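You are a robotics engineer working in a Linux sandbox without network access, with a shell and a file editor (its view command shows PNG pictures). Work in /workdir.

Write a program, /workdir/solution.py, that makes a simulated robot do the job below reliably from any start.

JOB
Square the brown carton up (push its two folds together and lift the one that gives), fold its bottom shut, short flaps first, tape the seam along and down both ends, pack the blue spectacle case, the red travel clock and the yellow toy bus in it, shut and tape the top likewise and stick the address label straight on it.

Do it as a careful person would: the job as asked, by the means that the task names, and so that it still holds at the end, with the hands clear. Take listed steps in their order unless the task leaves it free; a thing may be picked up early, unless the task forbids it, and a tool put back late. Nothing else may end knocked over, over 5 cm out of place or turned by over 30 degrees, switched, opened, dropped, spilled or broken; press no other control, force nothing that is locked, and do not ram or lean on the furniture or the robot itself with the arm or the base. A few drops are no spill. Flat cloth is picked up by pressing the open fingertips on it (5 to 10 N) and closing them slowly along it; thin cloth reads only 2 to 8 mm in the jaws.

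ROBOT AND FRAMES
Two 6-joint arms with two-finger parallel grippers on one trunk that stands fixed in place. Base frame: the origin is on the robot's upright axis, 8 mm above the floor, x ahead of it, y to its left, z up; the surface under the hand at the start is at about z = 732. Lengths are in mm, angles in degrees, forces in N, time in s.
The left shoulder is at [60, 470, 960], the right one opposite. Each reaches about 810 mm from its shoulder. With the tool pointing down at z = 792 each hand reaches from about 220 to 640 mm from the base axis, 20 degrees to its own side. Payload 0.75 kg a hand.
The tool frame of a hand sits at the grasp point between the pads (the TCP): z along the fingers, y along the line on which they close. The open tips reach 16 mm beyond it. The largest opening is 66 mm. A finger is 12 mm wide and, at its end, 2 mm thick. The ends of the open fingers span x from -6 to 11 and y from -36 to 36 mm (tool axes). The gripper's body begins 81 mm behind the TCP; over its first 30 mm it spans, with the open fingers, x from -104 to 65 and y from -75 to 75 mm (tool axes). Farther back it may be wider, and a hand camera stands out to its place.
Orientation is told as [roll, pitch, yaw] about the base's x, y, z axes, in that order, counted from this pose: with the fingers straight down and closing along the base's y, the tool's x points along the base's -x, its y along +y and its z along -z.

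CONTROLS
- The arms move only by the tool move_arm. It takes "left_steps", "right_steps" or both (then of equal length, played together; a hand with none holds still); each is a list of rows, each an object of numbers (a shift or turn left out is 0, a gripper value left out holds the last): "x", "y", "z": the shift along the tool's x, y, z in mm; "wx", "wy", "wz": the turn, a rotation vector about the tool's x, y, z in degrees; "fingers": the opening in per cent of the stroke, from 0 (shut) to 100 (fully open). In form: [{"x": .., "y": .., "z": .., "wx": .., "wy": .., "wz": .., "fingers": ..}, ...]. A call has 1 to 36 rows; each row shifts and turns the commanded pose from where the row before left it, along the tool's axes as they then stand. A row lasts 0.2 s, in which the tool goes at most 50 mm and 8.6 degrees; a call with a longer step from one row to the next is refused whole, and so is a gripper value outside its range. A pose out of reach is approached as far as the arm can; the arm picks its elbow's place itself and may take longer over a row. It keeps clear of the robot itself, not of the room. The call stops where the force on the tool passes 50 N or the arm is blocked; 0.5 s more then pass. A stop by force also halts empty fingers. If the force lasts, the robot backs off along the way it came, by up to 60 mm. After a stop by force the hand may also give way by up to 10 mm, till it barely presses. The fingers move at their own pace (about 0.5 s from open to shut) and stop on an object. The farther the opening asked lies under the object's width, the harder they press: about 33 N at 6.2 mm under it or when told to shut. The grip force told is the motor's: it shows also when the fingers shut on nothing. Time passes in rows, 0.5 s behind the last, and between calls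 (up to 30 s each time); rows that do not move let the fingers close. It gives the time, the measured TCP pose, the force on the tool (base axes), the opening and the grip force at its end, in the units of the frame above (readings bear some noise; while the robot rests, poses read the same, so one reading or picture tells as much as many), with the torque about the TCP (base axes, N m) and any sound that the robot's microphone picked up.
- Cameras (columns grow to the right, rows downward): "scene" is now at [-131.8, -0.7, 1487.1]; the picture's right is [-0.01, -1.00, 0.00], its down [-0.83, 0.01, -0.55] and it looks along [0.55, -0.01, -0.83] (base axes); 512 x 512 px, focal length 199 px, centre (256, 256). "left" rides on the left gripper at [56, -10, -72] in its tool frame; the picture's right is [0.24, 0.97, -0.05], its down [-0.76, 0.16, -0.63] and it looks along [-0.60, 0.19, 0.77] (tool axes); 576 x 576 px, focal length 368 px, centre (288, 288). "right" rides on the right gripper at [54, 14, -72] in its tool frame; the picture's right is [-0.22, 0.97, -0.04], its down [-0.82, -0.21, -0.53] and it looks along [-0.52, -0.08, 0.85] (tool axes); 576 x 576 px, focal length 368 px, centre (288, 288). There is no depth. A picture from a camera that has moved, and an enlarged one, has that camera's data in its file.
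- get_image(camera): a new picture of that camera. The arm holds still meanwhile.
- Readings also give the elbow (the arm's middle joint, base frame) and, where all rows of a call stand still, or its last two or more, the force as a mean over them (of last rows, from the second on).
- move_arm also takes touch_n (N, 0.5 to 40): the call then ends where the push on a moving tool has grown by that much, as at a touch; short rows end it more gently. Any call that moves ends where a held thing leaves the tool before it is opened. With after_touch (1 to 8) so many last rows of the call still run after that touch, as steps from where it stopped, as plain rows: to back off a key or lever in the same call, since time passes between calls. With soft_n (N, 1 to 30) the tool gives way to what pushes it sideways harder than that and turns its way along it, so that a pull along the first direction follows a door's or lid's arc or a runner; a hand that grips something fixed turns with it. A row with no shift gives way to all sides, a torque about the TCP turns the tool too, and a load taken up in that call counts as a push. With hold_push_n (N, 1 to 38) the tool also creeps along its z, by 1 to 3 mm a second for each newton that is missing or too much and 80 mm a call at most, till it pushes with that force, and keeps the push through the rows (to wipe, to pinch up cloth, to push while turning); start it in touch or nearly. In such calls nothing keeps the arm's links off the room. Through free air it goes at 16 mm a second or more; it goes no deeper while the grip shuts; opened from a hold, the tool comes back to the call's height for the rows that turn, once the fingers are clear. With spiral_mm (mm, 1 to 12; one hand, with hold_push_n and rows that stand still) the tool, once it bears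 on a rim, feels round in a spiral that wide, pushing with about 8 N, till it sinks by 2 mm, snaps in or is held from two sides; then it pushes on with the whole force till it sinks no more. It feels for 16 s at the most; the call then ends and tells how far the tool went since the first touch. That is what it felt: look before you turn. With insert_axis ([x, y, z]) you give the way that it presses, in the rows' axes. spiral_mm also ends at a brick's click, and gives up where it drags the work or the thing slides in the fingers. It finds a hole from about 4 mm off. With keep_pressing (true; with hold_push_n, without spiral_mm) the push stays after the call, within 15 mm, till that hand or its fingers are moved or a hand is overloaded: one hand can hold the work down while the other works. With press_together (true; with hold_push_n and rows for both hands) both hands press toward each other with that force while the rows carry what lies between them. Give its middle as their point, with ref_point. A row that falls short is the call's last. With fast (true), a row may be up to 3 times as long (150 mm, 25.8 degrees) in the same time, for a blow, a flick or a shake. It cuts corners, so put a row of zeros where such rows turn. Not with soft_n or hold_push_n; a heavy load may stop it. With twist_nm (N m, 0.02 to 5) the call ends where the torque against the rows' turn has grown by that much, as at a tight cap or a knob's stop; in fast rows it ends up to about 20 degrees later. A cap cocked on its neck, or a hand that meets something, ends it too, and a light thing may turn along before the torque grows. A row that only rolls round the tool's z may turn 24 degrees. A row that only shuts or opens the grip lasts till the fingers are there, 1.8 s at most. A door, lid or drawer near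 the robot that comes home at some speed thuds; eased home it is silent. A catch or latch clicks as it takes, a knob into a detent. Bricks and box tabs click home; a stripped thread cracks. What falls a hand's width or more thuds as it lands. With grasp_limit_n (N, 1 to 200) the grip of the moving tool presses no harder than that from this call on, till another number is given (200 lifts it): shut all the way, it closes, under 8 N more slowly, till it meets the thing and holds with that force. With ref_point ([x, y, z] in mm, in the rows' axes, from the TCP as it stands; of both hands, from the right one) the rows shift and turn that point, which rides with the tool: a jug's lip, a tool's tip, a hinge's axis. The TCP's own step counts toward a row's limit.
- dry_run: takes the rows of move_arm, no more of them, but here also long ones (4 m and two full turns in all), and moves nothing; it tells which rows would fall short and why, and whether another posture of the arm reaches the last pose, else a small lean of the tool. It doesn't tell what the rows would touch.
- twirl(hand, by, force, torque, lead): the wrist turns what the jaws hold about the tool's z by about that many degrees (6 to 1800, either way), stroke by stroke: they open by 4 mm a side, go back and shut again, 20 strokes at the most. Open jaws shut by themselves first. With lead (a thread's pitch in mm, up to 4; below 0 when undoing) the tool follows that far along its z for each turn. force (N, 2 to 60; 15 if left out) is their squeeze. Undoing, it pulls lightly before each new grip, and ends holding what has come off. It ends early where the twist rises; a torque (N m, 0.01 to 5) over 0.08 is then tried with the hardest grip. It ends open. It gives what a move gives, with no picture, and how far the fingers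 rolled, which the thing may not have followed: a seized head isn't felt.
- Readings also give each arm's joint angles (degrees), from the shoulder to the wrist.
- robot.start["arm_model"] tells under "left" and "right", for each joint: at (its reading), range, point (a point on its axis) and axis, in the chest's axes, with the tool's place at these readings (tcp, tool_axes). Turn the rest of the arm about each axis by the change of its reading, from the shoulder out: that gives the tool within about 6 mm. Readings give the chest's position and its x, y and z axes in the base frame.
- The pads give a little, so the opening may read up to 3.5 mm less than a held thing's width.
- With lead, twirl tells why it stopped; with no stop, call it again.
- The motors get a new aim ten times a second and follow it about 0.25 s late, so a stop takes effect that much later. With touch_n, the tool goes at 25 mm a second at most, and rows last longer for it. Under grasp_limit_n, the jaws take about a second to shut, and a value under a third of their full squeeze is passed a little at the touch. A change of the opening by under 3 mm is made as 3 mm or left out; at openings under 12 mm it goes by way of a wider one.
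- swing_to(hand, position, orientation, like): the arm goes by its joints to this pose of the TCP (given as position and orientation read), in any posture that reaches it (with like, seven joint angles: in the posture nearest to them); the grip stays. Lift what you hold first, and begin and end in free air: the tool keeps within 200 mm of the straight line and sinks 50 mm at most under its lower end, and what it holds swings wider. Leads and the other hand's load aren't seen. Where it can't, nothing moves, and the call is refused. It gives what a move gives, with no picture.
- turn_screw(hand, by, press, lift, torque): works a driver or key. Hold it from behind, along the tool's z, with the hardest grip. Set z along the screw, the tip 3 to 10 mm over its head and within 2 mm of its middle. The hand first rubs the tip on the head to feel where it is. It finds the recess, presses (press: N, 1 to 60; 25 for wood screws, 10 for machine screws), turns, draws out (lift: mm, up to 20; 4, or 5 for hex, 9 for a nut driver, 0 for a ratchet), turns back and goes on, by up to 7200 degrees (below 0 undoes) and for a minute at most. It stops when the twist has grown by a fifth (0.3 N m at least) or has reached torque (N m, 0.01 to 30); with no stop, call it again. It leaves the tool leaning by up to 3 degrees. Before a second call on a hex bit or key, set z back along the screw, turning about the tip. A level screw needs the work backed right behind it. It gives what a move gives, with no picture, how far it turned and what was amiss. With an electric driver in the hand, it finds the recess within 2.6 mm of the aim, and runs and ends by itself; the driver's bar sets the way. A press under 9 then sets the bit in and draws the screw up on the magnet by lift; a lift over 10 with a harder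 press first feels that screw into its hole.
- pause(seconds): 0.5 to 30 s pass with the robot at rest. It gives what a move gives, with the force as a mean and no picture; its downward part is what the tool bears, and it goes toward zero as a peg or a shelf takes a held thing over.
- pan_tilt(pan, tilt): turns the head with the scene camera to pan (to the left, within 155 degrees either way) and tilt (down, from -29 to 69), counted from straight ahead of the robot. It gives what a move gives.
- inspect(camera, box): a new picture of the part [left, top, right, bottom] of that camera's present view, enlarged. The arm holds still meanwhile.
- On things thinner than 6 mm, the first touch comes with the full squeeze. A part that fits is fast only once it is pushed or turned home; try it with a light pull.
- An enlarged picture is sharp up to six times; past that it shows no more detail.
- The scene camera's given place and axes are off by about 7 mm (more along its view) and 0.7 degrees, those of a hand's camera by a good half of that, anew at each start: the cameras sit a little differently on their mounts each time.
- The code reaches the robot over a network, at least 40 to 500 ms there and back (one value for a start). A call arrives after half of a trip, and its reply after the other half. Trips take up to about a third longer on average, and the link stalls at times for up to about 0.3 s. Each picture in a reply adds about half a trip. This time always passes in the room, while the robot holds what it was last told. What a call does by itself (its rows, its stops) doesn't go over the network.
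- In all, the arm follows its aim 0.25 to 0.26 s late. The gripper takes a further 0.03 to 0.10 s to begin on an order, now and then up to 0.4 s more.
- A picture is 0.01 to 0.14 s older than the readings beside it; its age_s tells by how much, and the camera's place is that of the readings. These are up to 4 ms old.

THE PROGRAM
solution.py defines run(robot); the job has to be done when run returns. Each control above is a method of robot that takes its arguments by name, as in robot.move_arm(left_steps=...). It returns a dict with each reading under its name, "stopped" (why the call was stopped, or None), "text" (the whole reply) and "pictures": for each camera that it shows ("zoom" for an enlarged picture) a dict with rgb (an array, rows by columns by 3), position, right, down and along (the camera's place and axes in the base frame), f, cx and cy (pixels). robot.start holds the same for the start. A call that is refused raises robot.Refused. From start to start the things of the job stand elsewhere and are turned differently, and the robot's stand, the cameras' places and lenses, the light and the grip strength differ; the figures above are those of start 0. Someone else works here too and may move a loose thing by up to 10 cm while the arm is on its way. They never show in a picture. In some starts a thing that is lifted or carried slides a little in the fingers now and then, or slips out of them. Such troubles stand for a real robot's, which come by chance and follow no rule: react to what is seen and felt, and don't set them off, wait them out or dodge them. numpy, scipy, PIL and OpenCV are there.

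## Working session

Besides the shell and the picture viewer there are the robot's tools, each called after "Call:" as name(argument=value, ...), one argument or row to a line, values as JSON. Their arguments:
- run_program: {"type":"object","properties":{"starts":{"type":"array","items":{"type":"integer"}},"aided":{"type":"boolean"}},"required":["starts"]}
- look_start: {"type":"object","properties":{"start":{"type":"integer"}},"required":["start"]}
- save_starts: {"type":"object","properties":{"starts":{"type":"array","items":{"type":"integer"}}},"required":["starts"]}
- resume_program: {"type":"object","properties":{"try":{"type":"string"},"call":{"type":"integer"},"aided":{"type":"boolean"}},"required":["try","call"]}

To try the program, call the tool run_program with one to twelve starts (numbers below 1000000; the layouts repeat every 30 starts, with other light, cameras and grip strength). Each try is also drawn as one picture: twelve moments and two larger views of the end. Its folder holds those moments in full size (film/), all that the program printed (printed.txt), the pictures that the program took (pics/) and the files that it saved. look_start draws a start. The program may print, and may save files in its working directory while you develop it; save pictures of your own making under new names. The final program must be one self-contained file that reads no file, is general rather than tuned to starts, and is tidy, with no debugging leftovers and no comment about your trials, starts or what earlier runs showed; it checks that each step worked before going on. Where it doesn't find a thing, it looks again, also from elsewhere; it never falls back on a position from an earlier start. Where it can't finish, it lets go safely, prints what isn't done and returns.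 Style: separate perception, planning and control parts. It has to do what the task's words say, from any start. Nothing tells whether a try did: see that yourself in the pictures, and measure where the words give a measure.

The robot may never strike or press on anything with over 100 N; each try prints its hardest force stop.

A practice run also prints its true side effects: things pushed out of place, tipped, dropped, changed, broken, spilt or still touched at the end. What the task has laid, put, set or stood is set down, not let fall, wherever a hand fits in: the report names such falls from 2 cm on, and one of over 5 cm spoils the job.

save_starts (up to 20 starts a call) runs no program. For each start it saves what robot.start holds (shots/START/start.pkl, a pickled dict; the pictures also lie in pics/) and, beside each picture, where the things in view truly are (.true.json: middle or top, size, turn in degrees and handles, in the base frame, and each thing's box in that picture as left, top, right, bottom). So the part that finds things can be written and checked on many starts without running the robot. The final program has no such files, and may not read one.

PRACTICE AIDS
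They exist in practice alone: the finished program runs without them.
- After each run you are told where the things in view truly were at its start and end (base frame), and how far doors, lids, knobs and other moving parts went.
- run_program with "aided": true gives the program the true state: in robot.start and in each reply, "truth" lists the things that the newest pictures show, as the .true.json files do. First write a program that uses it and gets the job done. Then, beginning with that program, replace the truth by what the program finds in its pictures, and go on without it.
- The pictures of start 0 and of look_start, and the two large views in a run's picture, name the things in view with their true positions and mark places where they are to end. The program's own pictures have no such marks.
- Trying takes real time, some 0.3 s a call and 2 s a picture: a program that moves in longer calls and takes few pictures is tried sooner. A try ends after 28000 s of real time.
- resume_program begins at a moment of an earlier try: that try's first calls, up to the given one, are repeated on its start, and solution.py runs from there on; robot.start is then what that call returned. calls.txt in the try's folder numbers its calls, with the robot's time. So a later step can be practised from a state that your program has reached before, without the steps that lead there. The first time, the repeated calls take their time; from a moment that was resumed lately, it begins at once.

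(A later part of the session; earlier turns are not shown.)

```bash
cd /workdir && cat src/j_plan_flaps.py
```

```text
# ======================================================================================
# Planning: folding, taping and carrying
# ======================================================================================

SHORT_FLAPS = {'left': LEFT, 'right': RIGHT}
LONG_FLAPS = {'left': BACK, 'right': FRONT}
PINCH_DEPTH = 27.0
SPREAD, FOLDED = -38.0, 47.0        # where the long flaps rest for packing, and once they have been folded down


def inward(frame, side):
    """The heading from a hand's end of the carton to its middle."""
    return frame.yaw + 90 - 90 * SIDES[side]


class Flap:
    """One free flap of the standing carton, to be bent inward (sense 1) or outward (-1) by a fingertip."""

    def __init__(self, carton, k, sense, along=0.0):
        self.hinge = carton._replace(corner=90).hinge(k).shifted(along * carton.base.R[:, 0])
        self.rest, self.sense = carton.flaps[k], sense
        self.length, self.radius = (LENGTH, 46.0) if k in (FRONT, BACK) else (WIDTH, 37.0)

    def spot(self, angle, off=0.0):
        """Where the fingertip touches the flap at some angle, or stands off it."""
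        return self.hinge.at(rot_x(-angle) @ (0, -BOARD / 2 - self.sense * (BOARD + off), self.radius))

    def push(self, angle):
        """The force that holds it there. The crease is elastic at first and then yields."""
        moment = np.clip(0.049 * self.sense * (angle - self.rest), 0, max(0.31 + 0.018 * self.sense * angle, 0))
        return self.hinge.R @ rot_x(-angle) @ EY * self.sense * moment * self.length / self.radius

    def stroke(self, angles):
        """Spots and pushes that come down beside the flap and bend it through some angles.

        A flap that leans against the stroke is first carried upright by its edge."""
        leaning = max(-self.sense * self.rest, 0)
        out, low = 25 + FLAP * sin(leaning), FLAP * cos(leaning) - 26
        way = [((out, 70 if self.sense > 0 and leaning < 10 else 100), NO_PUSH), ((out, low), NO_PUSH),
               ((out - 12, low + 2), NO_PUSH), ((14, self.radius), self.push(0))]
        return ([(self.hinge.at((0, -self.sense * beside, height)), push) for (beside, height), push in way]
                + [(self.spot(angle), self.push(angle)) for angle in angles])


def over_short_flap(carton, side):
    """Tool axes with the jaws closing along the seam."""
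    return [tool_axes(inward(carton.base, side), lean, SIDES[side] * roll)
            for lean, roll in around((14, 20, 8, 26), (-90, 90))]


def over_long_flap(carton, side, leans, cants):
    """Tool axes that lean in from a hand's end of the carton, and a little from its side."""
    return [carton.base.R @ rot_x(-SIDES[side] * cant) @ tool_axes(90 - 90 * SIDES[side], lean)
            for lean, cant in around(leans, cants)]


def plan_short_flaps(carton, boxes, pinching=SIDES):
    """Each hand folds its short flap in with one finger. One that is to pinch it ends astride of flap and wall."""
    def ways(side):
        flap, pinches = Flap(carton, SHORT_FLAPS[side], 1), side in pinching
        depth, widths = PINCH_DEPTH if pinches else 4, pinches * np.array([0] * 5 + [45] + [WIDEST] * 6)
        for axes in over_short_flap(carton, side):
            closing = axes[:, 1] * np.sign(axes[:, 1] @ flap.hinge.R[:, 1])
            spots = flap.stroke((25, 50, 70, 90)) + [
                (flap.hinge.at((0, inside, height)), -down * UP) for inside, height, down in
                ((37, -depth, 6), (34, -depth, 6), (42, 0, 0), (42, 80, 0))]
            yield [Goal(tip_pose(spot - closing * width / 2 - 6 * axes[:, 0], axes), width, push)
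                   for (spot, push), width in zip(spots, widths)]

    return choose_ways(ways, boxes)


def long_strokes(carton, side, along=0.0):
    """Ways in which a hand can fold its long flap down, pushing it so far along the seam from its middle."""
    flap = Flap(carton, LONG_FLAPS[side], 1, along)
    spots = flap.stroke((15, 30, 45, 60, 75, 92)) + [(flap.spot(55, 6), NO_PUSH), (flap.spot(65, 70), NO_PUSH)]
    for axes in over_long_flap(carton, side, (35, 40, 28), (12, 22)):
        yield [Goal(tip_pose(spot, axes), 0, push) for spot, push in spots]


def in_turn(plan, carton, holder):
    """A plan in which one hand goes first, and then holds the carton down against the other's push."""
    if not plan:
        return plan
    first, second = plan.option[holder], plan.option[OTHER[holder]]
    hold = first[-3]._replace(push=carton.base.R @ (0, -2 * SIDES[holder], -19))
    return plan._replace(option={holder: first[:-2] + [hold] * (len(second) - 3) + first[-2:],
                                 OTHER[holder]: second[:1] * (len(first) - 3) + second})


def plan_long_flaps(carton, boxes):
    """The hands push the long flaps down from opposite sides, so that the carton stays where it is."""
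    plan = choose_ways(functools.partial(long_strokes, carton), boxes, 0)
    ahead = carton.flaps[BACK] - carton.flaps[FRONT]
    return in_turn(plan, carton, 'left' if ahead > 0 else 'right') if abs(ahead) > 20 else plan


def plan_first_long_flap(carton, boxes, holder):
    """One hand keeps its short flap down, which would jam the long ones, while the other folds its long flap.

    The holder's fingers lie so flat that they bear on the end wall, which holds the carton in place."""
    def ways(side):
        if side == holder:
            for lean in (56, 50, 62, 44):
                above, down = pressing(carton.rim.at((-84 * sign, 34 * sign, (lean - 70) / 2)),
                                       tool_axes(inward(carton.base, side), lean), 26, -8 * UP, 95)
                yield [above, down, down._replace(push=NO_PUSH), above]
        else:
            for along in (60, 40, 20, 0):
                yield from long_strokes(carton, side, -sign * along)

    sign = SIDES[holder]
    return in_turn(choose_ways(ways, boxes, 26), carton, holder)


def plan_spreading(carton, boxes):
    """The hands bend the long flaps outward, to make room for a hand between them."""
    def ways(side):
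        flap = Flap(carton, LONG_FLAPS[side], -1)
        back = [(flap.spot(SPREAD + 8), NO_PUSH), (flap.hinge.at((0, 0, 100)), NO_PUSH)]
        for axes in over_long_flap(carton, side, (28, 32, 22), (8, 14)):
            yield [Goal(tip_pose(spot, axes), 0, push) for spot, push in flap.stroke((-25, -50, -72)) + back]

    return choose_ways(ways, boxes, 0)


def pressing(spot, axes, width, push, height=60):
    return [Goal(tip_pose(spot + height * UP, axes), width), Goal(tip_pose(spot, axes), width, push)]


def plan_seam_hold(carton, boxes):
    """The left hand presses both long flaps down, with a finger on either side of the seam."""
    spot, push = carton.rim.at((-45, 0, BOARD)), carton.base.R @ (1, 0, -15)
    return Room('left', boxes).choose(pressing(spot, tool_axes(carton.base.yaw, lean), WIDEST, push, 85)
                                      for lean in (34, 40, 28))


def plan_side_hold(carton, boxes):
    """The left hand steadies the carton from beside the seam, clear of the gun."""
    spot, push = carton.rim.at((-20, 50, BOARD)), carton.base.R @ (-2, -1.5, -18)
    return Room('left', boxes, 0).choose(pressing(spot, tool_axes(carton.base.yaw - turn, lean, -90), 0, push, 30)
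                                         for turn, lean in around((60, 75), (42, 50)))


GUN_WEIGHT, CARTON_WEIGHT, ITEM_WEIGHT = 4.7, 1.0, 0.8
GUN_LEANS = (38, 35)     # of the fingers on the handle, for the wrist to follow the whole seam


def gun_grasp(lean=GUN_LEANS[0]):
    """The tool in the gun's frame."""
    return Pose(GUN_GRIP, tool_axes(0, lean, 180))


def gun_load(grasp):
    boxes = Thing(GUN, upright(0, 0, 0, 0), np.ones(3), 0).boxes()
    return Load.held_by(grasp, boxes, GUN_WEIGHT, ROLLER)


class Track(namedtuple('Track', 'x z normal pitch off', defaults=[0.0])):
    """A point of the tape's way in the carton's rim frame, the tilt of the surface there and that of the gun.

    The roller presses on the point, or stands off it by so much."""

    FORCES = {90: 7.0, 0: 11.0, -90: 9.0}
    GIVE = 4.0      # of carton and jaws under these forces

    def gun(self, carton):
        axes = rot_y(self.pitch) @ np.column_stack([-UP, EX, -EY])
        roller = vec(self.x, 0, self.z) + (ROLLER_RADIUS + self.off) * rot_y(self.normal) @ UP
        return carton.rim @ Pose(roller - axes @ ROLLER, axes)

    def inward(self, carton):
        return -carton.rim.R @ rot_y(self.normal) @ UP

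    def goal(self, carton, seat, effort=1.0):
        """The goal for the right hand, given the tool's pose in the gun's frame."""
        force = 0.0 if self.off else effort * self.FORCES[self.normal]
        return Goal(self.gun(carton) @ seat, None, force * self.inward(carton))

    def sunk(self, carton, gun):
        """How much deeper than it can be the roller seems to be, for a pose that the gun is thought to have."""
        return (gun.at(ROLLER) - self.gun(carton).at(ROLLER)) @ self.inward(carton) - self.GIVE


BESIDE_RIGHT_END = Track(END, -10, 90, 6, 45)
ONTO_RIGHT_END = [Track(END, -56, 90, 6, off) for off in (30, 8)]
# The tape's way, in stretches that are each long enough for the tape to be heard coming off the roll.
UP_AND_OVER = [[Track(END, -56, 90, 6), Track(END, -39, 90, 6)],
               [Track(END, -39, 90, 6), Track(END, -10, 90, 6)],
               [Track(END, 24, 90, 6), Track(END - 13, BOARD, 0, 3, 7), Track(END - 13, BOARD, 0, 3), Track(60, BOARD, 0, 1)],
               [Track(60, BOARD, 0, 1), Track(15, BOARD, 0, 0)]]
ON_AND_DOWN = [[Track(15, BOARD, 0, 0), Track(-35, BOARD, 0, -14)],
               [Track(-35, BOARD, 0, -14), Track(-85, BOARD, 0, -30)],
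               [Track(-END - 20, BOARD, 0, -44), Track(-END, -14, -90, -52), Track(-END, -33, -90, -52)],
               [Track(-END, -33, -90, -52), Track(-END, -58, -90, -52)]]
CUTS = [Track(-END, -58, -90, pitch) for pitch in (-34, -26)]      # tilted back, the gun sets its blade on the tape
BACK_OVER = [Track(-END, -54, -90, -36, 16), Track(-END, 15, -90, -34, 20), Track(-END - 15, BOARD, 0, -26, 35),
             Track(0, BOARD, 0, 0, 30), Track(END + 45, BOARD, 0, 6, 20)]


def taping_slack(carton, boxes, seat):
    ends = [stretch[-1] for stretch in UP_AND_OVER + ON_AND_DOWN]
    tracks = [ONTO_RIGHT_END[0], UP_AND_OVER[0][0], *ends, CUTS[-1], *BACK_OVER[:3]]
    return Room('right', boxes, 26, gun_load(seat)).slack([track.goal(carton, seat) for track in tracks])


def plan_gun_halt(scene, seat):
    """A pose in the open between the carton and the gun's place, with the hand upright and the roller low."""
    room = Room('right', scene.boxes(but=[GUN]) + [scene.carton.box, scene.top()], 26, gun_load(seat))
    axes = rot_z(-90) @ rot_y(GUN_LEANS[0])
    return room.choose((scene.carton.base @ Pose(vec(END + x, y, 60) - axes @ ROLLER, axes) @ seat
                        for x, y in around((110, 150, 190), (-110, -70, -30))), 25)


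def plan_end_view(carton, boxes):
    """A pose from which the right hand's camera sees the end wall that the head's camera cannot."""
    return Room('right', boxes).choose(tip_pose(carton.rim.at((END + off, 0, 25)), tool_axes(carton.base.yaw + 180, lean))
                                       for off, lean in around((70, 45), (25, 35)))


def standing_slacks(scene, carton, boxes):
    """What has to hold for the carton to be stood at a new place. At need, one corner may jut out a little."""
    if carton.base is not scene.carton.base:
        yield scene.edge_distance(carton.base.at(grid((-END, END), (-SIDE, SIDE), (0,)))).min() / 50 + 0.7
        yield Blocks(boxes).gaps(carton.outline()).min() / 22
        yield scene.overhang.distance(carton.outline()).min() / 40


def taping_slacks(scene, carton, boxes):
    """What has to hold for the carton to be taped where it stands."""
    yield from standing_slacks(scene, carton, boxes)
    yield taping_slack(carton, boxes, gun_grasp())
    yield plan_seam_hold(carton, boxes).slack
    yield plan_side_hold(carton, boxes).slack


def closing_slacks(scene, carton, boxes):
    """The same for it to be folded shut first."""
    yield from taping_slacks(scene, carton, boxes)
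    yield plan_short_flaps(carton, boxes).slack
    yield plan_long_flaps(carton, boxes).slack


SQUEEZE, SQUEEZE_WIDTH = 9.0, 44.0
SQUEEZE_LEANS, SQUEEZE_ROLLS = (50, 44, 58, 38, 70, 32), (270, 90)


class Squeeze(namedtuple('Squeeze', 'frame roll lean')):
    """The carton held by its end walls: the open left fingers roll it, the shut right ones are its pivot.

    The frame is level and midway between the hands. With one finger above the other, the left hand can
    lean from above. Its upper finger then bears alone, and the carton hangs upright from it."""

    def goal(self, side, force=0.0, off=0.0):
        sign = SIDES[side]
        axes, width = (tool_axes(0, self.lean, self.roll), SQUEEZE_WIDTH) if side == 'left' else (tool_axes(138, 67, 55), 0)
        spot = -sign * (END + 5 * abs(axes[0, 0]) + 1 + off) * EX + width / 2 * (UP - rot_y(90 - self.lean) @ UP)
        push = force * (sign * self.frame.R[:, 0] + 0.07 * UP)
        return Goal(tip_pose(self.frame.at(spot), self.frame.R @ axes), width, push)

    def raised(self, height):
        return self._replace(frame=self.frame.shifted(height * UP))

    def toward(self, other):
        """Holds in between, up to another one."""
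        distance, angle = self.frame.gap(other.frame)
        shares = np.linspace(0, 1, int(max(distance / 60, angle / 12, abs(other.roll - self.roll) / 12)) + 2)[1:]
        return [Squeeze(self.frame.toward(other.frame, share), *((1 - share) * vec(*self[1:]) + share * vec(*other[1:])))
                for share in shares]


def plan_squeeze(carton, boxes, rolls=SQUEEZE_ROLLS):
    """How the hands take hold of the standing carton, or let go of it."""
    def slacks(hold):
        for side in SIDES:
            yield Room(side, boxes, hold.goal(side).width).slack([hold.goal(side), hold.goal(side, off=18)])

    frame = carton.tube @ upright(0, 0, 10 if carton.under else -10, carton.corner - 90)
    return best_of((Squeeze(frame, roll, lean) for lean in SQUEEZE_LEANS for roll in rolls), least(slacks))


def plan_carrying(carton, site, boxes):
    """The holds through which the hands take the carton to a site, and turn it over if it is to stand on its other end."""
    def way(ends, x, y, height, yaw):
        (first, last), level = ends, site.base.p[2] + height
        lifted = [hold.raised(level - hold.frame.p[2])._replace(lean=80 if over else hold.lean) for hold in ends]
        middle = [Squeeze(upright(x, y, level, yaw), hold.roll, 90) for hold in ends if over]
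        keys = [first, first.raised(20), lifted[0], *middle, lifted[1], last.raised(20)]
        return [first] + [hold for a, b in zip(keys, keys[1:]) for hold in a.toward(b)] + [last]

    def slacks(holds):
        for side, room in rooms.items():
            yield room.slack([hold.goal(side) for hold in holds])
        points = holds[-1].frame.local(site.outline())
        for hold in holds[1:-1]:
            gap = rooms['left'].blocks.gaps(hold.frame.at(points @ rot_x(hold.roll - holds[-1].roll).T)).min()
            yield gap / 20 + (norm((hold.frame.p - holds[0].frame.p)[:2]) < 1)

    over = carton.under != site.under
    rooms = {'left': Room('left', boxes, SQUEEZE_WIDTH), 'right': Room('right', boxes, 0)}
    pairs = [(plan_squeeze(carton, boxes, [roll]), plan_squeeze(site, boxes, [360 - roll if over else roll]))
             for roll in SQUEEZE_ROLLS]
    pairs.sort(key=lambda pair: -min(plan.slack for plan in pair))
    ends = [(first.option, last.option) for first, last in pairs if first and last]
    if not ends:
        return Choice(None, 0.0)
    if over:
        options = around(ends, (380, 340), (-110, -60, -160), (250, 280), (-30, -15))
    else:
        options = around(ends, [0], [0], (ends[0][0].frame.p[2] + 20 - site.base.p[2], 130, 190), [0])
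    return best_of((way(*values) for values in options), least(slacks))
```

```bash
cd /workdir && ls runs/084_start0/ runs/084_start0/pics | head -150; tail -30 runs/084_start0/printed.txt | cut -c1-200
```

```text
runs/084_start0/:
calls.txt
cp_115.pkl
cp_118.pkl
cp_134.pkl
cp_135.pkl
cp_137.pkl
cp_144.pkl
cp_146.pkl
cp_176.pkl
cp_177.pkl
cp_178.pkl
cp_180.pkl
cp_182.pkl
cp_186.pkl
cp_205.pkl
cp_208.pkl
cp_220.pkl
cp_221.pkl
cp_222.pkl
cp_224.pkl
cp_229.pkl
cp_238.pkl
cp_239.pkl
cp_240.pkl
cp_241.pkl
cp_243.pkl
cp_250.pkl
cp_253.pkl
cp_254.pkl
cp_255.pkl
cp_257.pkl
cp_262.pkl
cp_270.pkl
cp_271.pkl
cp_272.pkl
cp_273.pkl
cp_275.pkl
cp_280.pkl
cp_291.pkl
cp_292.pkl
cp_296.pkl
cp_314.pkl
cp_317.pkl
cp_332.pkl
cp_335.pkl
cp_350.pkl
cp_353.pkl
cp_368.pkl
cp_371.pkl
cp_386.pkl
cp_389.pkl
cp_404.pkl
cp_407.pkl
cp_422.pkl
cp_425.pkl
cp_440.pkl
cp_443.pkl
cp_458.pkl
cp_461.pkl
cp_475.pkl
cp_5.pkl
cp_59.pkl
cp_6.pkl
cp_60.pkl
cp_61.pkl
cp_62.pkl
cp_63.pkl
cp_66.pkl
cp_7.pkl
cp_79.pkl
cp_82.pkl
cp_84.pkl
cp_94.pkl
cp_97.pkl
cp_get_ready.pkl
cp_pack.pkl
cp_shut_bottom.pkl
cp_spread_flaps.pkl
cp_square_up.pkl
cp_stand_up.pkl
cp_tape_bottom.pkl
cp_turn_over.pkl
film
film.png
log.txt
p006_survey.pkl
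p006_survey.png
p007_genexpr.pkl
p007_genexpr.png
p008_genexpr.pkl
p008_genexpr.png
p011_raw.pkl
p011_raw.png
p014_raw.pkl
p014_raw.png
p017_raw.pkl
p017_raw.png
p020_raw.pkl
p020_raw.png
p023_raw.pkl
p023_raw.png
p026_raw.pkl
p026_raw.png
p060_survey.pkl
p060_survey.png
p061_genexpr.pkl
p061_genexpr.png
p062_genexpr.pkl
p062_genexpr.png
p063.fit
p063_look_at_carton.pkl
p063_look_at_carton.png
p064.fit
p064_look_at_carton.pkl
p064_look_at_carton.png
p067.fit
p067_look_at_carton.pkl
p067_look_at_carton.png
p080.fit
p080_look_at_carton.pkl
p080_look_at_carton.png
p083.fit
p083_look_at_carton.pkl
p083_look_at_carton.png
p085.fit
p085_look_at_carton.pkl
p085_look_at_carton.png
p095.fit
p095_look_at_carton.pkl
p095_look_at_carton.png
p098.fit
p098_look_at_carton.pkl
p098_look_at_carton.png
p116.fit
p116_look_at_carton.pkl
p116_look_at_carton.png
p119.fit
p119_look_at_carton.pkl
p119_look_at_carton.png
p135.fit
p135_look_at_carton.pkl
p135_look_at_carton.png
p136_look.pkl
p136_look.png
p138_is_gone.pkl
p138_is_gone.png
p145_look_at_gun.pkl
p145_look_at_gun.png
p147.fit
Once more, since the left hand has missed or lost what it was to hold.
Once more, since the long flaps jam.
Once more, since the long flaps jam.
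FAILED shut_top #476 Cramped('there is no room for the hands')
```

```bash
cd /workdir && ls runs/084_start0/p2[89]* runs/084_start0/p3[0-9]*png; cd dev; OMP_NUM_THREADS=1 python3 inside.py 084_start0; cat mont.py; cat inside.py
```

```text
runs/084_start0/p281.fit
runs/084_start0/p281_look_at_carton.pkl
runs/084_start0/p281_look_at_carton.png
runs/084_start0/p292.fit
runs/084_start0/p292_look_at_carton.pkl
runs/084_start0/p292_look_at_carton.png
runs/084_start0/p293_is_packed.pkl
runs/084_start0/p293_is_packed.png
runs/084_start0/p297.fit
runs/084_start0/p297_look_at_carton.pkl
runs/084_start0/p297_look_at_carton.png
runs/084_start0/p315_look_at_carton.png
runs/084_start0/p318_look_at_carton.png
runs/084_start0/p333_look_at_carton.png
runs/084_start0/p336_look_at_carton.png
runs/084_start0/p351_look_at_carton.png
runs/084_start0/p354_look_at_carton.png
runs/084_start0/p369_look_at_carton.png
runs/084_start0/p372_look_at_carton.png
runs/084_start0/p387_look_at_carton.png
runs/084_start0/p390_look_at_carton.png
084_start0 p222 case[-261,149,14] y-44 t0 bus[-178,103,15] y-81 t0 clock[-333,225,7] y-85 t0 [0,0]
084_start0 p225 case[-260,149,14] y-44 t0 bus[-177,103,15] y-81 t0 clock[-332,225,7] y-85 t0 [0,0]
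084_start0 p230 case[9,22,216] y-90 t10 bus[-177,103,15] y-81 t0 clock[-332,225,7] y-85 t0 [0,0]
084_start0 p239 case[13,21,21] y-89 t0 bus[-178,103,15] y-81 t0 clock[-332,224,7] y-85 t0 [0,0]
084_start0 p244 case[13,20,21] y-89 t0 bus[-178,102,15] y-81 t0 clock[-332,223,7] y-85 t0 [0,0]
084_start0 p251 case[13,20,21] y-89 t0 bus[-156,160,15] y77 t0 clock[-332,223,7] y-85 t0 [0,0]
084_start0 p263 case[13,20,21] y-89 t0 bus[13,-33,214] y-89 t16 clock[-332,223,7] y-85 t0 [0,0]
084_start0 p271 case[14,25,21] y-90 t0 bus[15,-37,20] y-89 t4 clock[-328,228,7] y-86 t0 [0,0]
084_start0 p276 case[13,24,21] y-90 t0 bus[14,-38,20] y-89 t4 clock[-330,227,7] y-86 t0 [0,0]
084_start0 p281 case[13,24,21] y-90 t0 bus[14,-38,20] y-89 t4 clock[11,-6,245] y1 t11 [0,0]
084_start0 p292 case[13,24,21] y-90 t0 bus[14,-38,20] y-89 t3 clock[16,-8,53] y1 t1 [0,0]
084_start0 p315 case[11,26,21] y-90 t0 bus[13,-36,20] y-88 t3 clock[5,-7,53] y-1 t0 [0,0]
084_start0 p318 case[15,25,21] y-90 t0 bus[16,-37,20] y-88 t3 clock[8,-8,53] y-1 t0 [75,60]
084_start0 p333 case[10,24,21] y-90 t0 bus[9,-37,20] y-89 t3 clock[-3,-8,53] y-3 t0 [75,60]
084_start0 p336 case[16,25,21] y-90 t0 bus[14,-37,20] y-89 t3 clock[3,-8,53] y-3 t0 [78,60]
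084_start0 p351 case[19,25,21] y-90 t0 bus[15,-36,20] y-89 t3 clock[15,-5,53] y0 t1 [78,60]
084_start0 p354 case[15,25,21] y-90 t0 bus[12,-37,20] y-89 t3 clock[11,-6,53] y0 t1 [78,74]
084_start0 p369 case[10,24,21] y-90 t0 bus[5,-39,20] y-89 t3 clock[1,-7,53] y-1 t0 [78,74]
084_start0 p372 case[16,25,21] y-90 t0 bus[11,-37,20] y-89 t3 clock[8,-6,53] y-1 t0 [80,74]
084_start0 p387 case[35,-12,21] y-85 t0 bus[32,-75,20] y-83 t3 clock[24,-46,53] y4 t0 [80,74]
084_start0 p390 case[16,18,21] y-85 t0 bus[14,-45,20] y-83 t3 clock[5,-16,53] y4 t0 [80,74]
084_start0 p405 case[11,17,21] y-85 t0 bus[6,-43,20] y-84 t3 clock[-5,-14,53] y4 t0 [80,74]
084_start0 p408 case[17,17,21] y-85 t0 bus[12,-44,20] y-84 t3 clock[2,-14,53] y4 t0 [81,74]
084_start0 p423 case[14,18,21] y-85 t0 bus[6,-43,20] y-84 t3 clock[-5,-13,53] y3 t0 [81,74]
084_start0 p426 case[20,17,21] y-85 t0 bus[11,-44,20] y-84 t3 clock[0,-14,53] y3 t0 [82,74]
084_start0 p441 case[21,18,21] y-85 t0 bus[16,-42,20] y-85 t3 clock[8,-11,53] y4 t0 [82,74]
084_start0 p444 case[18,17,21] y-85 t0 bus[13,-43,20] y-85 t3 clock[5,-11,53] y4 t0 [82,78]
084_start0 p459 case[14,18,21] y-85 t0 bus[6,-42,20] y-85 t3 clock[-3,-11,53] y4 t0 [82,78]
084_start0 p462 case[20,17,21] y-85 t0 bus[12,-43,20] y-85 t3 clock[3,-12,53] y4 t0 [82,78]
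084_start0 p476 case[19,18,21] y-82 t0 bus[15,-44,20] y-82 t3 clock[2,-14,53] y7 t0 [82,78]
[[160.0, 58.0, 39.0], [100.0, 42.0, 40.0], [52.0, 52.0, 24.0]]
import sys, os
from PIL import Image, ImageDraw
def mont(files, out, cols=3, size=512):
    ims=[]
    for f in files:
        im=Image.open(f).convert('RGB'); w,h=im.size; s=size/max(w,h)
        im=im.resize((int(w*s),int(h*s)),Image.LANCZOS)
        d=ImageDraw.Draw(im); t=os.path.basename(os.path.dirname(f))[-9:]+'/'+os.path.basename(f)[:-4]
        d.rectangle([0,0,6*len(t)+4,12],fill=(0,0,0)); d.text((2,0),t,fill=(255,255,0)); ims.append(im)
    rows=(len(ims)+cols-1)//cols
    hh=max(i.size[1] for i in ims)
    W=Image.new('RGB',(cols*size,rows*hh))
    for i,im in enumerate(ims): W.paste(im,((i%cols)*size,(i//cols)*hh))
    W.save(out)
if __name__=='__main__':
    mont(sys.argv[3:], '/workdir/tmp/m.png', int(sys.argv[1]), int(sys.argv[2]))
from cp import *
for run in sys.argv[1:]:
    T={}; done=False
    for f in sorted(glob.glob(f'/workdir/runs/{run}/p*_*.pkl')):
        t=pickle.load(open(f,'rb'))['truth']; T.update(t)
        if 'is_packed' in f: done=True
        g=lambda n:np.array(T[n]['centre'])
        if done and 'blue spectacle case' in t and 'brown carton' in t:
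            mid=(g('brown carton')+g('brown carton back wall'))/2; F=upright(*mid[:2],mid[2]-47,T['brown carton']['yaw'])
            s=' '.join(f"{n.split()[-1]}{f0(F.local(g(n)))} y{wrap(T[n]['yaw']-F.yaw-90,180):.0f} t{T[n].get('tilt')}" for n in ('blue spectacle case','yellow toy bus','red travel clock'))+' '+str([round(T.get(f'brown carton {k} top flap',{}).get('now',0)) for k in ('left','right')])
            if s!=globals().get('last'): print(run,f.split('/')[-1][:4],s.replace(', ',','))
            last=s
    print([T[n]['size'] for n in ('blue spectacle case','yellow toy bus','red travel clock')])
```

```bash
cd /workdir && cat src/k_plan_pack.py && cat src/r_job.py
```

```text
# ======================================================================================
# Planning: packing and labelling
# ======================================================================================

# Each item's place across the carton and over the table, and the cant that lets the hand past the walls.
# The case and the bus lie side by side, the clock on both of them.
PACKED = {CASE: (21, 18, 8), BUS: (-36, 12, -14), CLOCK: (-6, 46, 0)}
PACKING_LEANS = (20, 24, 28, 31)


def packed_pose(carton, thing, lean):
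    """Where an item is let go: toward the right end, which leaves room for the leaning hand and for the left flap.

    The hand is wider than the carton, and would wedge if it sank below the rim."""
    y, z, cant = PACKED[thing.kind]
    x = min(max(1.7 * lean - 31, 12), LENGTH / 2 - thing.size[0] / 2 - 9)
    return carton.base @ Pose(vec(x, y, z + 0.8 * (lean - PACKING_LEANS[0]) * bool(cant)), rot_x(cant))


def packing_way(carton, thing, lean):
    """The left hand's poses from above the flaps down to an item's place."""
    tool = packed_pose(carton, thing, lean) @ item_grasp(thing, lean)
    return [raised('left', tool, 195), raised('left', tool, 120), tool.shifted(30 * UP), tool]


def packing_slack(carton, boxes, thing, lean):
    return Room('left', boxes).slack(packing_way(carton, thing, lean)[2:])


def plan_packing(scene, thing):
    """The item, turned as the left hand is to take it, and the hand's lean."""
    room = room_for_item(scene, thing)

    def slacks(option):
        yield not is_under_label(scene, thing)
        yield room.slack(from_above(option[0].pose @ item_grasp(*option)), 6)
        yield packing_slack(scene.carton, scene.fixtures(), *option)

    return best_of(((alike, lean) for lean in PACKING_LEANS for alike in thing.turns()), least(slacks))


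def hemmed_in(scene, site):
    """The items that can be moved now, but could not be picked up with the open carton at a site."""
    then = scene.imagined(site._replace(flaps=vec(SPREAD, 0, SPREAD, 0)))
    return [thing.kind for thing in scene.lying(ITEMS)
            if not plan_item_grasp(then, thing) and (plan_item_grasp(scene, thing) or plan_pull(scene, thing))]


LABEL_HELD = 17.0                   # how much of the label's free end is between the fingers
LABEL_PLACE = upright(0, 20, BOARD, 0)      # in the rim's frame
HELD_LABEL = Load([Box(upright(0, 0, 0, 0), vec(-45, -30, 0), vec(45, 30, 115))], 0.0, TIP, TIP)


class LabelGrip(namedtuple('LabelGrip', 'turn lean roll')):
    """How the left hand pinches the label's free end. That end is stiff, so the leaning fingers hold it a little high."""

    def poses(self, label, shifts):
        axes = tool_axes(0, self.lean, self.roll) @ rot_y(self.turn)
        return [label @ tip_pose((LABEL_HELD - LABEL_LENGTH / 2 + x, 0, z), axes) for x, z in shifts]

    def taking(self, scene):
        label = scene.things[LABEL].pose.shifted(FEEDER_HEIGHT * UP)
        return self.poses(label, ((-40, 40), (-36, -1), (0, -1), (0, 5), (-10, 16), (-20, 80)))

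    def laying(self, place):
        """From above and then in an arc about the label's far end, which comes down first."""
        free = LABEL_LENGTH - LABEL_HELD
        arc = [(free * (1 - cos(angle)), free * sin(angle) + 2) for angle in (30, 20, 10, 3)]
        return self.poses(place, [(arc[0][0], 100)] + arc)

    def leaving(self, place):
        return self.poses(place, ((0, 5), (-30, 5), (-45, 20), (-60, 70)))


def plan_label(scene, carton, boxes):
    at_feeder = Room('left', [box for box in boxes if box.pose is not scene.feeder.pose] + [carton.box, scene.top()], 30)

    def slacks(grip):
        yield at_feeder.slack(grip.taking(scene))
        yield laying_slack(carton, boxes, grip)

    return best_of((LabelGrip(*values) for values in around(either_way(45, 15), (65, 58), (90, -90))), least(slacks))


def laying_slack(carton, boxes, grip):
    place = carton.rim @ LABEL_PLACE
    return Room('left', boxes, 0).slack(grip.laying(place) + grip.leaving(place))


def plan_smoothing(carton, boxes):
    """Tool axes with which both right fingertips reach all over the label."""
    room = Room('right', boxes, 50)
    spots = (carton.rim @ LABEL_PLACE).at(np.outer((-0.5, 0.5), LABEL_LENGTH * EX))
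    return best_of((tool_axes(carton.base.yaw + 180 - turn, lean, roll) for turn, (lean, roll) in
                    around((0, 25), ((15, 180), (45, 0), (25, 180)))),
                   lambda axes: room.slack([tip_pose(spot, axes) for spot in spots]))


def filling_slacks(scene, carton, boxes):
    """What has to hold for the carton to be packed, shut and taped where it stands."""
    spread = carton._replace(flaps=vec(SPREAD, 0, SPREAD, 0))
    yield from standing_slacks(scene, spread, boxes)
    yield best_of(PACKING_LEANS, lambda lean: packing_slack(carton, boxes, scene.things[CASE], lean)).slack
    yield plan_spreading(carton, boxes).slack
    yield from closing_slacks(scene, spread, boxes)


def labelling_slacks(scene, carton, boxes):
    yield from standing_slacks(scene, carton, boxes)
    yield plan_smoothing(carton, boxes).slack
    yield plan_label(scene, carton, boxes).slack


class Taping(Folding):
    """Taping the seam with the gun in the right hand, while the left holds the carton."""

    half_taped = False

    def hold_down(self, planner):
        """Press on the long flaps with the left hand till they lie flat."""
        above, down = planner(self.scene.carton, self.scene.boxes()).needed
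        self.travel('left', above.pose, above.width)
        for more in (0, 6, 12):
            self.rig.move(step=8, rest=1, left=down._replace(push=down.push - more * UP))
            if abs(self.arms['left'].shortfall[2]) < 6:
                return
        raise Mishap('the long flaps do not lie flat')

    def press_roller(self, tracks, effort):
        """Roll along some tracks; correct the gun's seat by where the carton is felt, and tell by how much."""
        arm, carton = self.arms['right'], self.scene.carton
        rolled = self.rig.move(step=6, turn=3, right=[track.goal(carton, self.gun_seat, effort) for track in tracks])
        self.check_hold('right')
        gun, inward = arm.pose @ self.gun_seat.inverse(), tracks[-1].inward(carton)
        sunk = tracks[-1].sunk(carton, gun)
        felt = gun.shifted(-sunk * (inward + 0.6 * UP * (tracks[-1].normal < 0)))
        log('sunk', round(sunk, 1), f0(felt.at(ROLLER) - arm.pose.at(arm.load.contact)))
        aside = norm(np.cross(arm.shortfall, inward))
        if not rolled or aside > 18 or norm(felt.at(ROLLER) - arm.pose.at(arm.load.contact)) > 40:
            raise Mishap('the roller has left its way')
        self.gun_seat = felt.inverse() @ arm.pose
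        return sunk

    def roll_along(self, stretches):
        """Go over each stretch again, and harder, if the roller has hardly borne or no tape is heard to come off."""
        for stretch in stretches:
            self.rig.heard.clear()
            if self.press_roller(stretch, 1.0) > 4 or 'rip' not in self.rig.heard:
                for _ in range(2):
                    if self.press_roller(stretch[-2:], 1.2) < 4:
                        break

    def cut_tape(self):
        for track in CUTS:
            if 'snap' not in self.rig.heard[-1:]:
                self.rig.move(step=8, turn=2, right=track.goal(self.scene.carton, self.gun_seat, 0.7))

    @persistent
    def draw_tape(self):
        scene = self.scene
        if self.half_taped:
            self.park('left')
            shapes = [scene.carton._replace(flaps=vec(angle, 90, angle, 90)) for angle in (FOLDED, 90)]
            self.find_carton(scene.carton, ['left'], shear=0, shapes=shapes)
        if not self.has_room(taping_slacks, but=[GUN]):
            if self.gun_is_out:
                self.put_gun_back()
            self.settle(taping_slacks)
        carton = scene.carton
        self.wield_gun()
        self.travel('left', *plan_seam_hold(carton, scene.boxes()).needed[0][:2])
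        self.check_unmoved(self.find_carton(carton, ['left'], shear=0).base, carton.base)
        scene.carton, self.half_taped = carton, True
        self.hold_down(plan_seam_hold)
        self.rig.move(step=12, right=[track.goal(carton, self.gun_seat) for track in ONTO_RIGHT_END])
        self.roll_along(UP_AND_OVER)
        scene.carton = carton = carton._replace(flaps=np.full(4, 90.0))
        self.shift({'left': 30 * UP}, step=10)
        self.hold_down(plan_side_hold)
        self.roll_along(ON_AND_DOWN)
        self.cut_tape()
        self.rig.move(step=16, right=[track.goal(carton, self.gun_seat) for track in BACK_OVER])
        self.shift({'left': 30 * UP}, step=10)
        self.half_taped = False

    def check_tape(self):
        plan = plan_end_view(self.look_over(self.scene.carton), self.scene.boxes())
        if not self.scene.seam_is_taped():
            raise Mishap('the tape has gaps')
        if plan:
            self.travel('right', plan.option, WIDEST)
            if not shows_tape(self.rig.hand_view('right'), self.scene.carton, RIGHT_END):
                raise Mishap('the tape does not reach down the right end')

    @persistent
    def tape_seam(self):
        self.draw_tape()
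        self.put_gun_back()
        self.check_tape()


class Packing(Taping):
    """Putting the items in."""

    @persistent
    def pack_item(self, kind):
        scene = self.scene
        if self.scene.is_packed(kind):
            scene.taken.add(kind)
            return
        self.settle(filling_slacks)
        plan = plan_packing(scene, self.find(kind))
        if not plan:
            self.put_aside(kind)
            raise Mishap(f'the {kind.name} had to be laid ready')
        thing, lean = plan.option
        grasp = item_grasp(thing, lean)
        self.pick_up(thing, grasp)
        for _ in range(3):
            planned = scene.carton
            if packing_slack(planned, scene.fixtures(), thing, lean) <= 0:
                self.put_down(thing, thing.pose, grasp)
                raise Mishap('the carton has been moved out of reach')
            high, entering, low, tool = packing_way(planned, thing, lean)
            self.travel('left', high)
            if self.find_carton(planned, shear=0).base.gap(planned.base)[0] < 10 and not self.stood_back:
                break
        self.rig.move(step=12, left=[entering, low])
        self.check_hold('left')
        self.set_down('left', tool, 16)
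        self.release('left', min(self.arms['left'].width + 9, WIDEST))
        self.rig.move(step=10, left=[tool.shifted(35 * packed_pose(planned, thing, lean).R[:, 2]), entering, high])
        self.look_over(planned)
        if not scene.is_packed(kind):
            raise Mishap(f'the {kind.name} is not in the carton')
        scene.taken.add(kind)

    def pack(self):
        for kind in ITEMS:
            self.pack_item(kind)


class Labelling(Packing):
    """Sticking the label on: the left hand lays it down, the right one presses it."""

    @persistent
    def take_label(self):
        self.look_over(self.scene.carton)
        self.find(LABEL)
        grip = plan_label(self.scene, self.settle(labelling_slacks), self.scene.boxes()).needed
        near, before, *onto, peeled, lifted = grip.taking(self.scene)
        self.travel('left', near, 30)
        if self.scene.is_gone(LABEL):
            raise Mishap('the label is not where it was')
        self.rig.move(step=6, left=[before, *onto])
        self.rig.grip(left=0)
        self.rig.move(step=6, left=[peeled, lifted])
        return grip

    def bring_label(self, grip):
        """Carry the label to above its place on the carton; gives that place."""
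        for _ in range(3):
            carton, boxes = self.scene.carton, self.scene.boxes()
            if min(laying_slack(carton, boxes, grip), plan_smoothing(carton, boxes).slack) <= 0:
                raise Trouble('the carton has been moved out of reach')
            self.arms['left'].load = HELD_LABEL
            self.travel('left', grip.laying(carton.rim @ LABEL_PLACE)[0])
            self.arms['left'].load = NO_LOAD
            if self.find_carton(carton, ['right'], shear=0).base.gap(carton.base)[0] < 10:
                break
        return self.scene.carton.rim @ LABEL_PLACE

    @persistent
    def lay_label(self):
        """Lay the label on the carton, anew if it lies askew; gives the poses by which the hand lets go of it."""
        grip = self.take_label()
        aim = place = self.bring_label(grip)
        for tries_left in (2, 1, 0):
            self.rig.move(step=5, left=grip.laying(aim))
            seen = self.from_elsewhere(lambda: self.scene.look_at_label(place))
            if seen and (abs(seen.yaw - place.yaw) < 3 or not tries_left):
                return grip.leaving(aim)
            self.rig.move(step=5, left=grip.laying(aim)[::-1])
            if not seen:
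                raise Mishap('the label has not come along')
            aim = place @ seen.inverse() @ aim

    def dab(self, spots, width, stay=False):
        """Press both right fingertips on the label at some spots along it."""
        carton = self.scene.carton
        axes = plan_smoothing(carton, self.scene.boxes()).needed
        goals = [Goal(tip_pose((carton.rim @ LABEL_PLACE).at((x, 0, height)), axes), width, -force * UP)
                 for x in spots for height, force in ((9, 0), (0, 0), (0, 10), (0, 10), (0, 10), (0, 0), (9, 0))]
        if norm(self.arms['right'].tip - goals[0].pose.p) > 60:
            self.travel('right', goals[0].pose.shifted(40 * UP), width)
        self.rig.move(step=8, right=goals[:-2] if stay else goals)

    def stick_label(self):
        leaving = self.lay_label()
        self.dab((40, 14, -8), 44, stay=True)
        self.rig.grip(left=9)
        self.rig.move(step=4, left=leaving)
        self.shift({'right': 9 * UP}, step=8)
        self.dab(steps(48, 16), 54)
        self.dab(-steps(48, 16), 18)
        self.withdraw('right', 60)
        place = self.look_over(self.scene.carton).rim @ LABEL_PLACE
        seen = self.from_elsewhere(lambda: self.scene.look_at_label(place))
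        if not seen or abs(seen.yaw - place.yaw) > 5:
            raise Trouble('the label does not lie straight on the carton')
```

```bash
cd /workdir/dev; OMP_NUM_THREADS=1 python3 inside.py 084_start3 071_start12 | cut -c1-150; cd ..; head -30 src/f_carton.py
```

```text
084_start3 p279 case[-136,168,11] y-7 t0 bus[-239,259,16] y-46 t0 clock[-33,245,7] y41 t0 [0,0]
084_start3 p282 case[-136,170,11] y-7 t0 bus[-238,261,16] y-46 t0 clock[-32,247,7] y41 t0 [0,0]
084_start3 p287 case[15,18,214] y-88 t10 bus[-238,261,16] y-46 t0 clock[-32,247,7] y41 t0 [0,0]
084_start3 p295 case[16,20,18] y-90 t0 bus[-239,261,16] y-46 t0 clock[-33,247,7] y41 t0 [0,0]
084_start3 p300 case[16,20,18] y-90 t0 bus[-240,261,16] y-46 t0 clock[-34,247,7] y41 t0 [0,0]
084_start3 p305 case[16,20,18] y-90 t0 bus[14,-36,222] y-90 t17 clock[-34,247,7] y41 t0 [0,0]
084_start3 p315 case[15,26,18] y-90 t0 bus[11,-35,21] y-90 t3 clock[-29,248,7] y40 t0 [0,0]
084_start3 p325 case[14,27,18] y-90 t0 bus[11,-34,21] y-90 t3 clock[17,-9,250] y-1 t9 [0,0]
084_start3 p336 case[14,27,18] y-90 t0 bus[12,-35,21] y-90 t3 clock[-4,-1,52] y14 t9 [0,0]
084_start3 p360 case[12,30,18] y-89 t0 bus[9,-32,21] y-90 t3 clock[-11,3,52] y18 t9 [0,0]
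084_start3 p363 case[14,28,18] y-89 t0 bus[11,-35,21] y-90 t3 clock[-8,1,52] y18 t9 [90,57]
084_start3 p377 case[14,27,18] y-90 t0 bus[12,-35,21] y-90 t3 clock[-9,0,52] y18 t9 [90,57]
084_start3 p380 case[13,28,18] y-90 t0 bus[12,-35,21] y-90 t3 clock[-9,1,52] y18 t9 [90,84]
084_start3 p402 case[15,21,18] y-90 t0 bus[12,-41,21] y-90 t3 clock[-9,-3,52] y19 t8 [90,84]
084_start3 p412 case[15,27,18] y-90 t0 bus[12,-35,21] y-90 t3 clock[-8,3,52] y19 t8 [90,88]
084_start3 p443 case[14,28,18] y-90 t0 bus[12,-34,21] y-90 t3 clock[-9,4,51] y19 t8 [90,88]
084_start3 p447 case[14,27,18] y-90 t0 bus[12,-35,21] y-90 t3 clock[-8,3,51] y19 t8 [90,90]
084_start3 p469 case[32,-2,18] y-90 t0 bus[30,-64,21] y-90 t3 clock[10,-27,51] y19 t8 [90,90]
084_start3 p478 case[14,27,18] y-90 t0 bus[12,-35,21] y-90 t3 clock[-8,2,51] y19 t8 [90,90]
084_start3 p480 case[14,27,18] y-90 t0 bus[12,-35,21] y-90 t3 clock[-9,2,52] y19 t8 [90,90]
084_start3 p495 case[13,25,18] y89 t0 bus[11,-37,21] y-90 t3 clock[-10,1,51] y19 t8 [90,90]
[[146.0, 53.0, 33.0], [107.0, 45.0, 43.0], [57.0, 57.0, 25.0]]
071_start12 p252 case[-288,203,14] y73 t0 bus[-242,438,15] y-49 t0 clock[-166,138,7] y14 t0 [1,0]
071_start12 p255 case[-287,204,14] y73 t0 bus[-241,438,15] y-49 t0 clock[-165,139,7] y14 t0 [1,0]
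071_start12 p260 case[17,15,214] y89 t11 bus[-241,438,15] y-49 t0 clock[-165,139,7] y14 t0 [1,0]
071_start12 p269 case[18,20,21] y-90 t0 bus[-243,437,15] y-49 t0 clock[-166,138,7] y14 t0 [1,0]
071_start12 p279 case[17,20,21] y-90 t0 bus[8,-35,216] y89 t17 clock[-167,138,7] y14 t0 [1,0]
071_start12 p288 case[21,28,21] y88 t0 bus[7,-38,20] y86 t3 clock[-164,140,7] y13 t0 [1,0]
071_start12 p293 case[19,28,21] y88 t0 bus[6,-38,20] y86 t3 clock[-166,140,7] y13 t0 [1,0]
071_start12 p298 case[19,28,21] y88 t0 bus[6,-38,20] y86 t3 clock[1,-5,248] y89 t9 [1,0]
071_start12 p309 case[19,26,21] y88 t0 bus[4,-38,20] y85 t3 clock[4,-3,54] y88 t1 [1,0]
071_start12 p313 case[20,27,21] y88 t0 bus[5,-38,20] y85 t3 clock[4,-3,54] y88 t1 [-1,0]
071_start12 p320 case[19,27,21] y88 t0 bus[6,-38,20] y86 t3 clock[4,-2,54] y88 t1 [-1,0]
071_start12 p323 case[19,27,21] y88 t0 bus[7,-38,20] y86 t3 clock[5,-2,54] y88 t1 [90,75]
071_start12 p330 case[18,27,21] y89 t0 bus[7,-38,20] y86 t3 clock[4,-2,54] y89 t1 [90,75]
071_start12 p333 case[19,27,21] y89 t0 bus[7,-38,20] y86 t3 clock[5,-2,54] y89 t1 [98,80]
071_start12 p338 case[23,31,21] y89 t0 bus[9,-32,20] y86 t3 clock[8,3,54] y89 t1 [98,80]
071_start12 p341 case[19,27,21] y89 t0 bus[6,-36,20] y86 t3 clock[4,-2,54] y89 t1 [98,87]
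071_start12 p362 case[18,27,21] y89 t0 bus[6,-36,20] y86 t3 clock[3,-1,54] y89 t1 [98,90]
071_start12 p376 case[19,28,21] y89 t0 bus[6,-36,20] y87 t3 clock[4,-1,54] y89 t1 [98,90]
071_start12 p402 case[19,27,21] y89 t0 bus[7,-37,20] y86 t3 clock[4,0,54] y89 t1 [98,90]
071_start12 p445 case[19,25,21] y89 t0 bus[7,-38,20] y86 t3 clock[4,-2,54] y89 t1 [98,90]
[[150.0, 54.0, 39.0], [101.0, 42.0, 40.0], [52.0, 52.0, 26.0]]
# ======================================================================================
# Perception: the carton
# ======================================================================================

LENGTH, WIDTH, DEPTH, FLAP, BOARD = 210.0, 140.0, 101.0, 70.0, 3.5
FRONT, RIGHT, BACK, LEFT = range(4)
HALF_WALLS = [vec(LENGTH / 2, 0, DEPTH / 2), vec(WIDTH / 2, 0, DEPTH / 2 - BOARD)] * 2
END, SIDE = LENGTH / 2 + BOARD, WIDTH / 2 + BOARD
TAPE_WIDTH = 48.0
FLAT = 2.0      # the angle at the folds of a flat carton


class Carton(namedtuple('Carton', 'base lying corner flaps under')):
    """The carton's place and shape.

    `base` is on the table with x along the long walls, from left to right: under the left fold while
    the carton lies, else under its middle. `corner` is the angle between the front and the left wall.
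    `flaps` tells how far inward each flap at the free end is bent, `under` the same for the other end."""

    @classmethod
    def flat(cls, base):
        return cls(base, True, FLAT, np.zeros(4), 0.0)

    @classmethod
    def standing(cls, base, under, flaps=0.0):
        return cls(base, False, 90.0, np.zeros(4) + flaps, under)

    @property
    def across(self):
        return vec(cos(self.corner), sin(self.corner), 0)
```

```bash
cd /workdir && python3 dev/mont.py 3 560 runs/084_start0/p297_look_at_carton.png runs/084_start0/p333_look_at_carton.png runs/084_start0/p369_look_at_carton.png runs/084_start0/p372_look_at_carton.png runs/084_start0/p387_look_at_carton.png runs/084_start0/p476_look_at_carton.png
```

```text
(no output)
```

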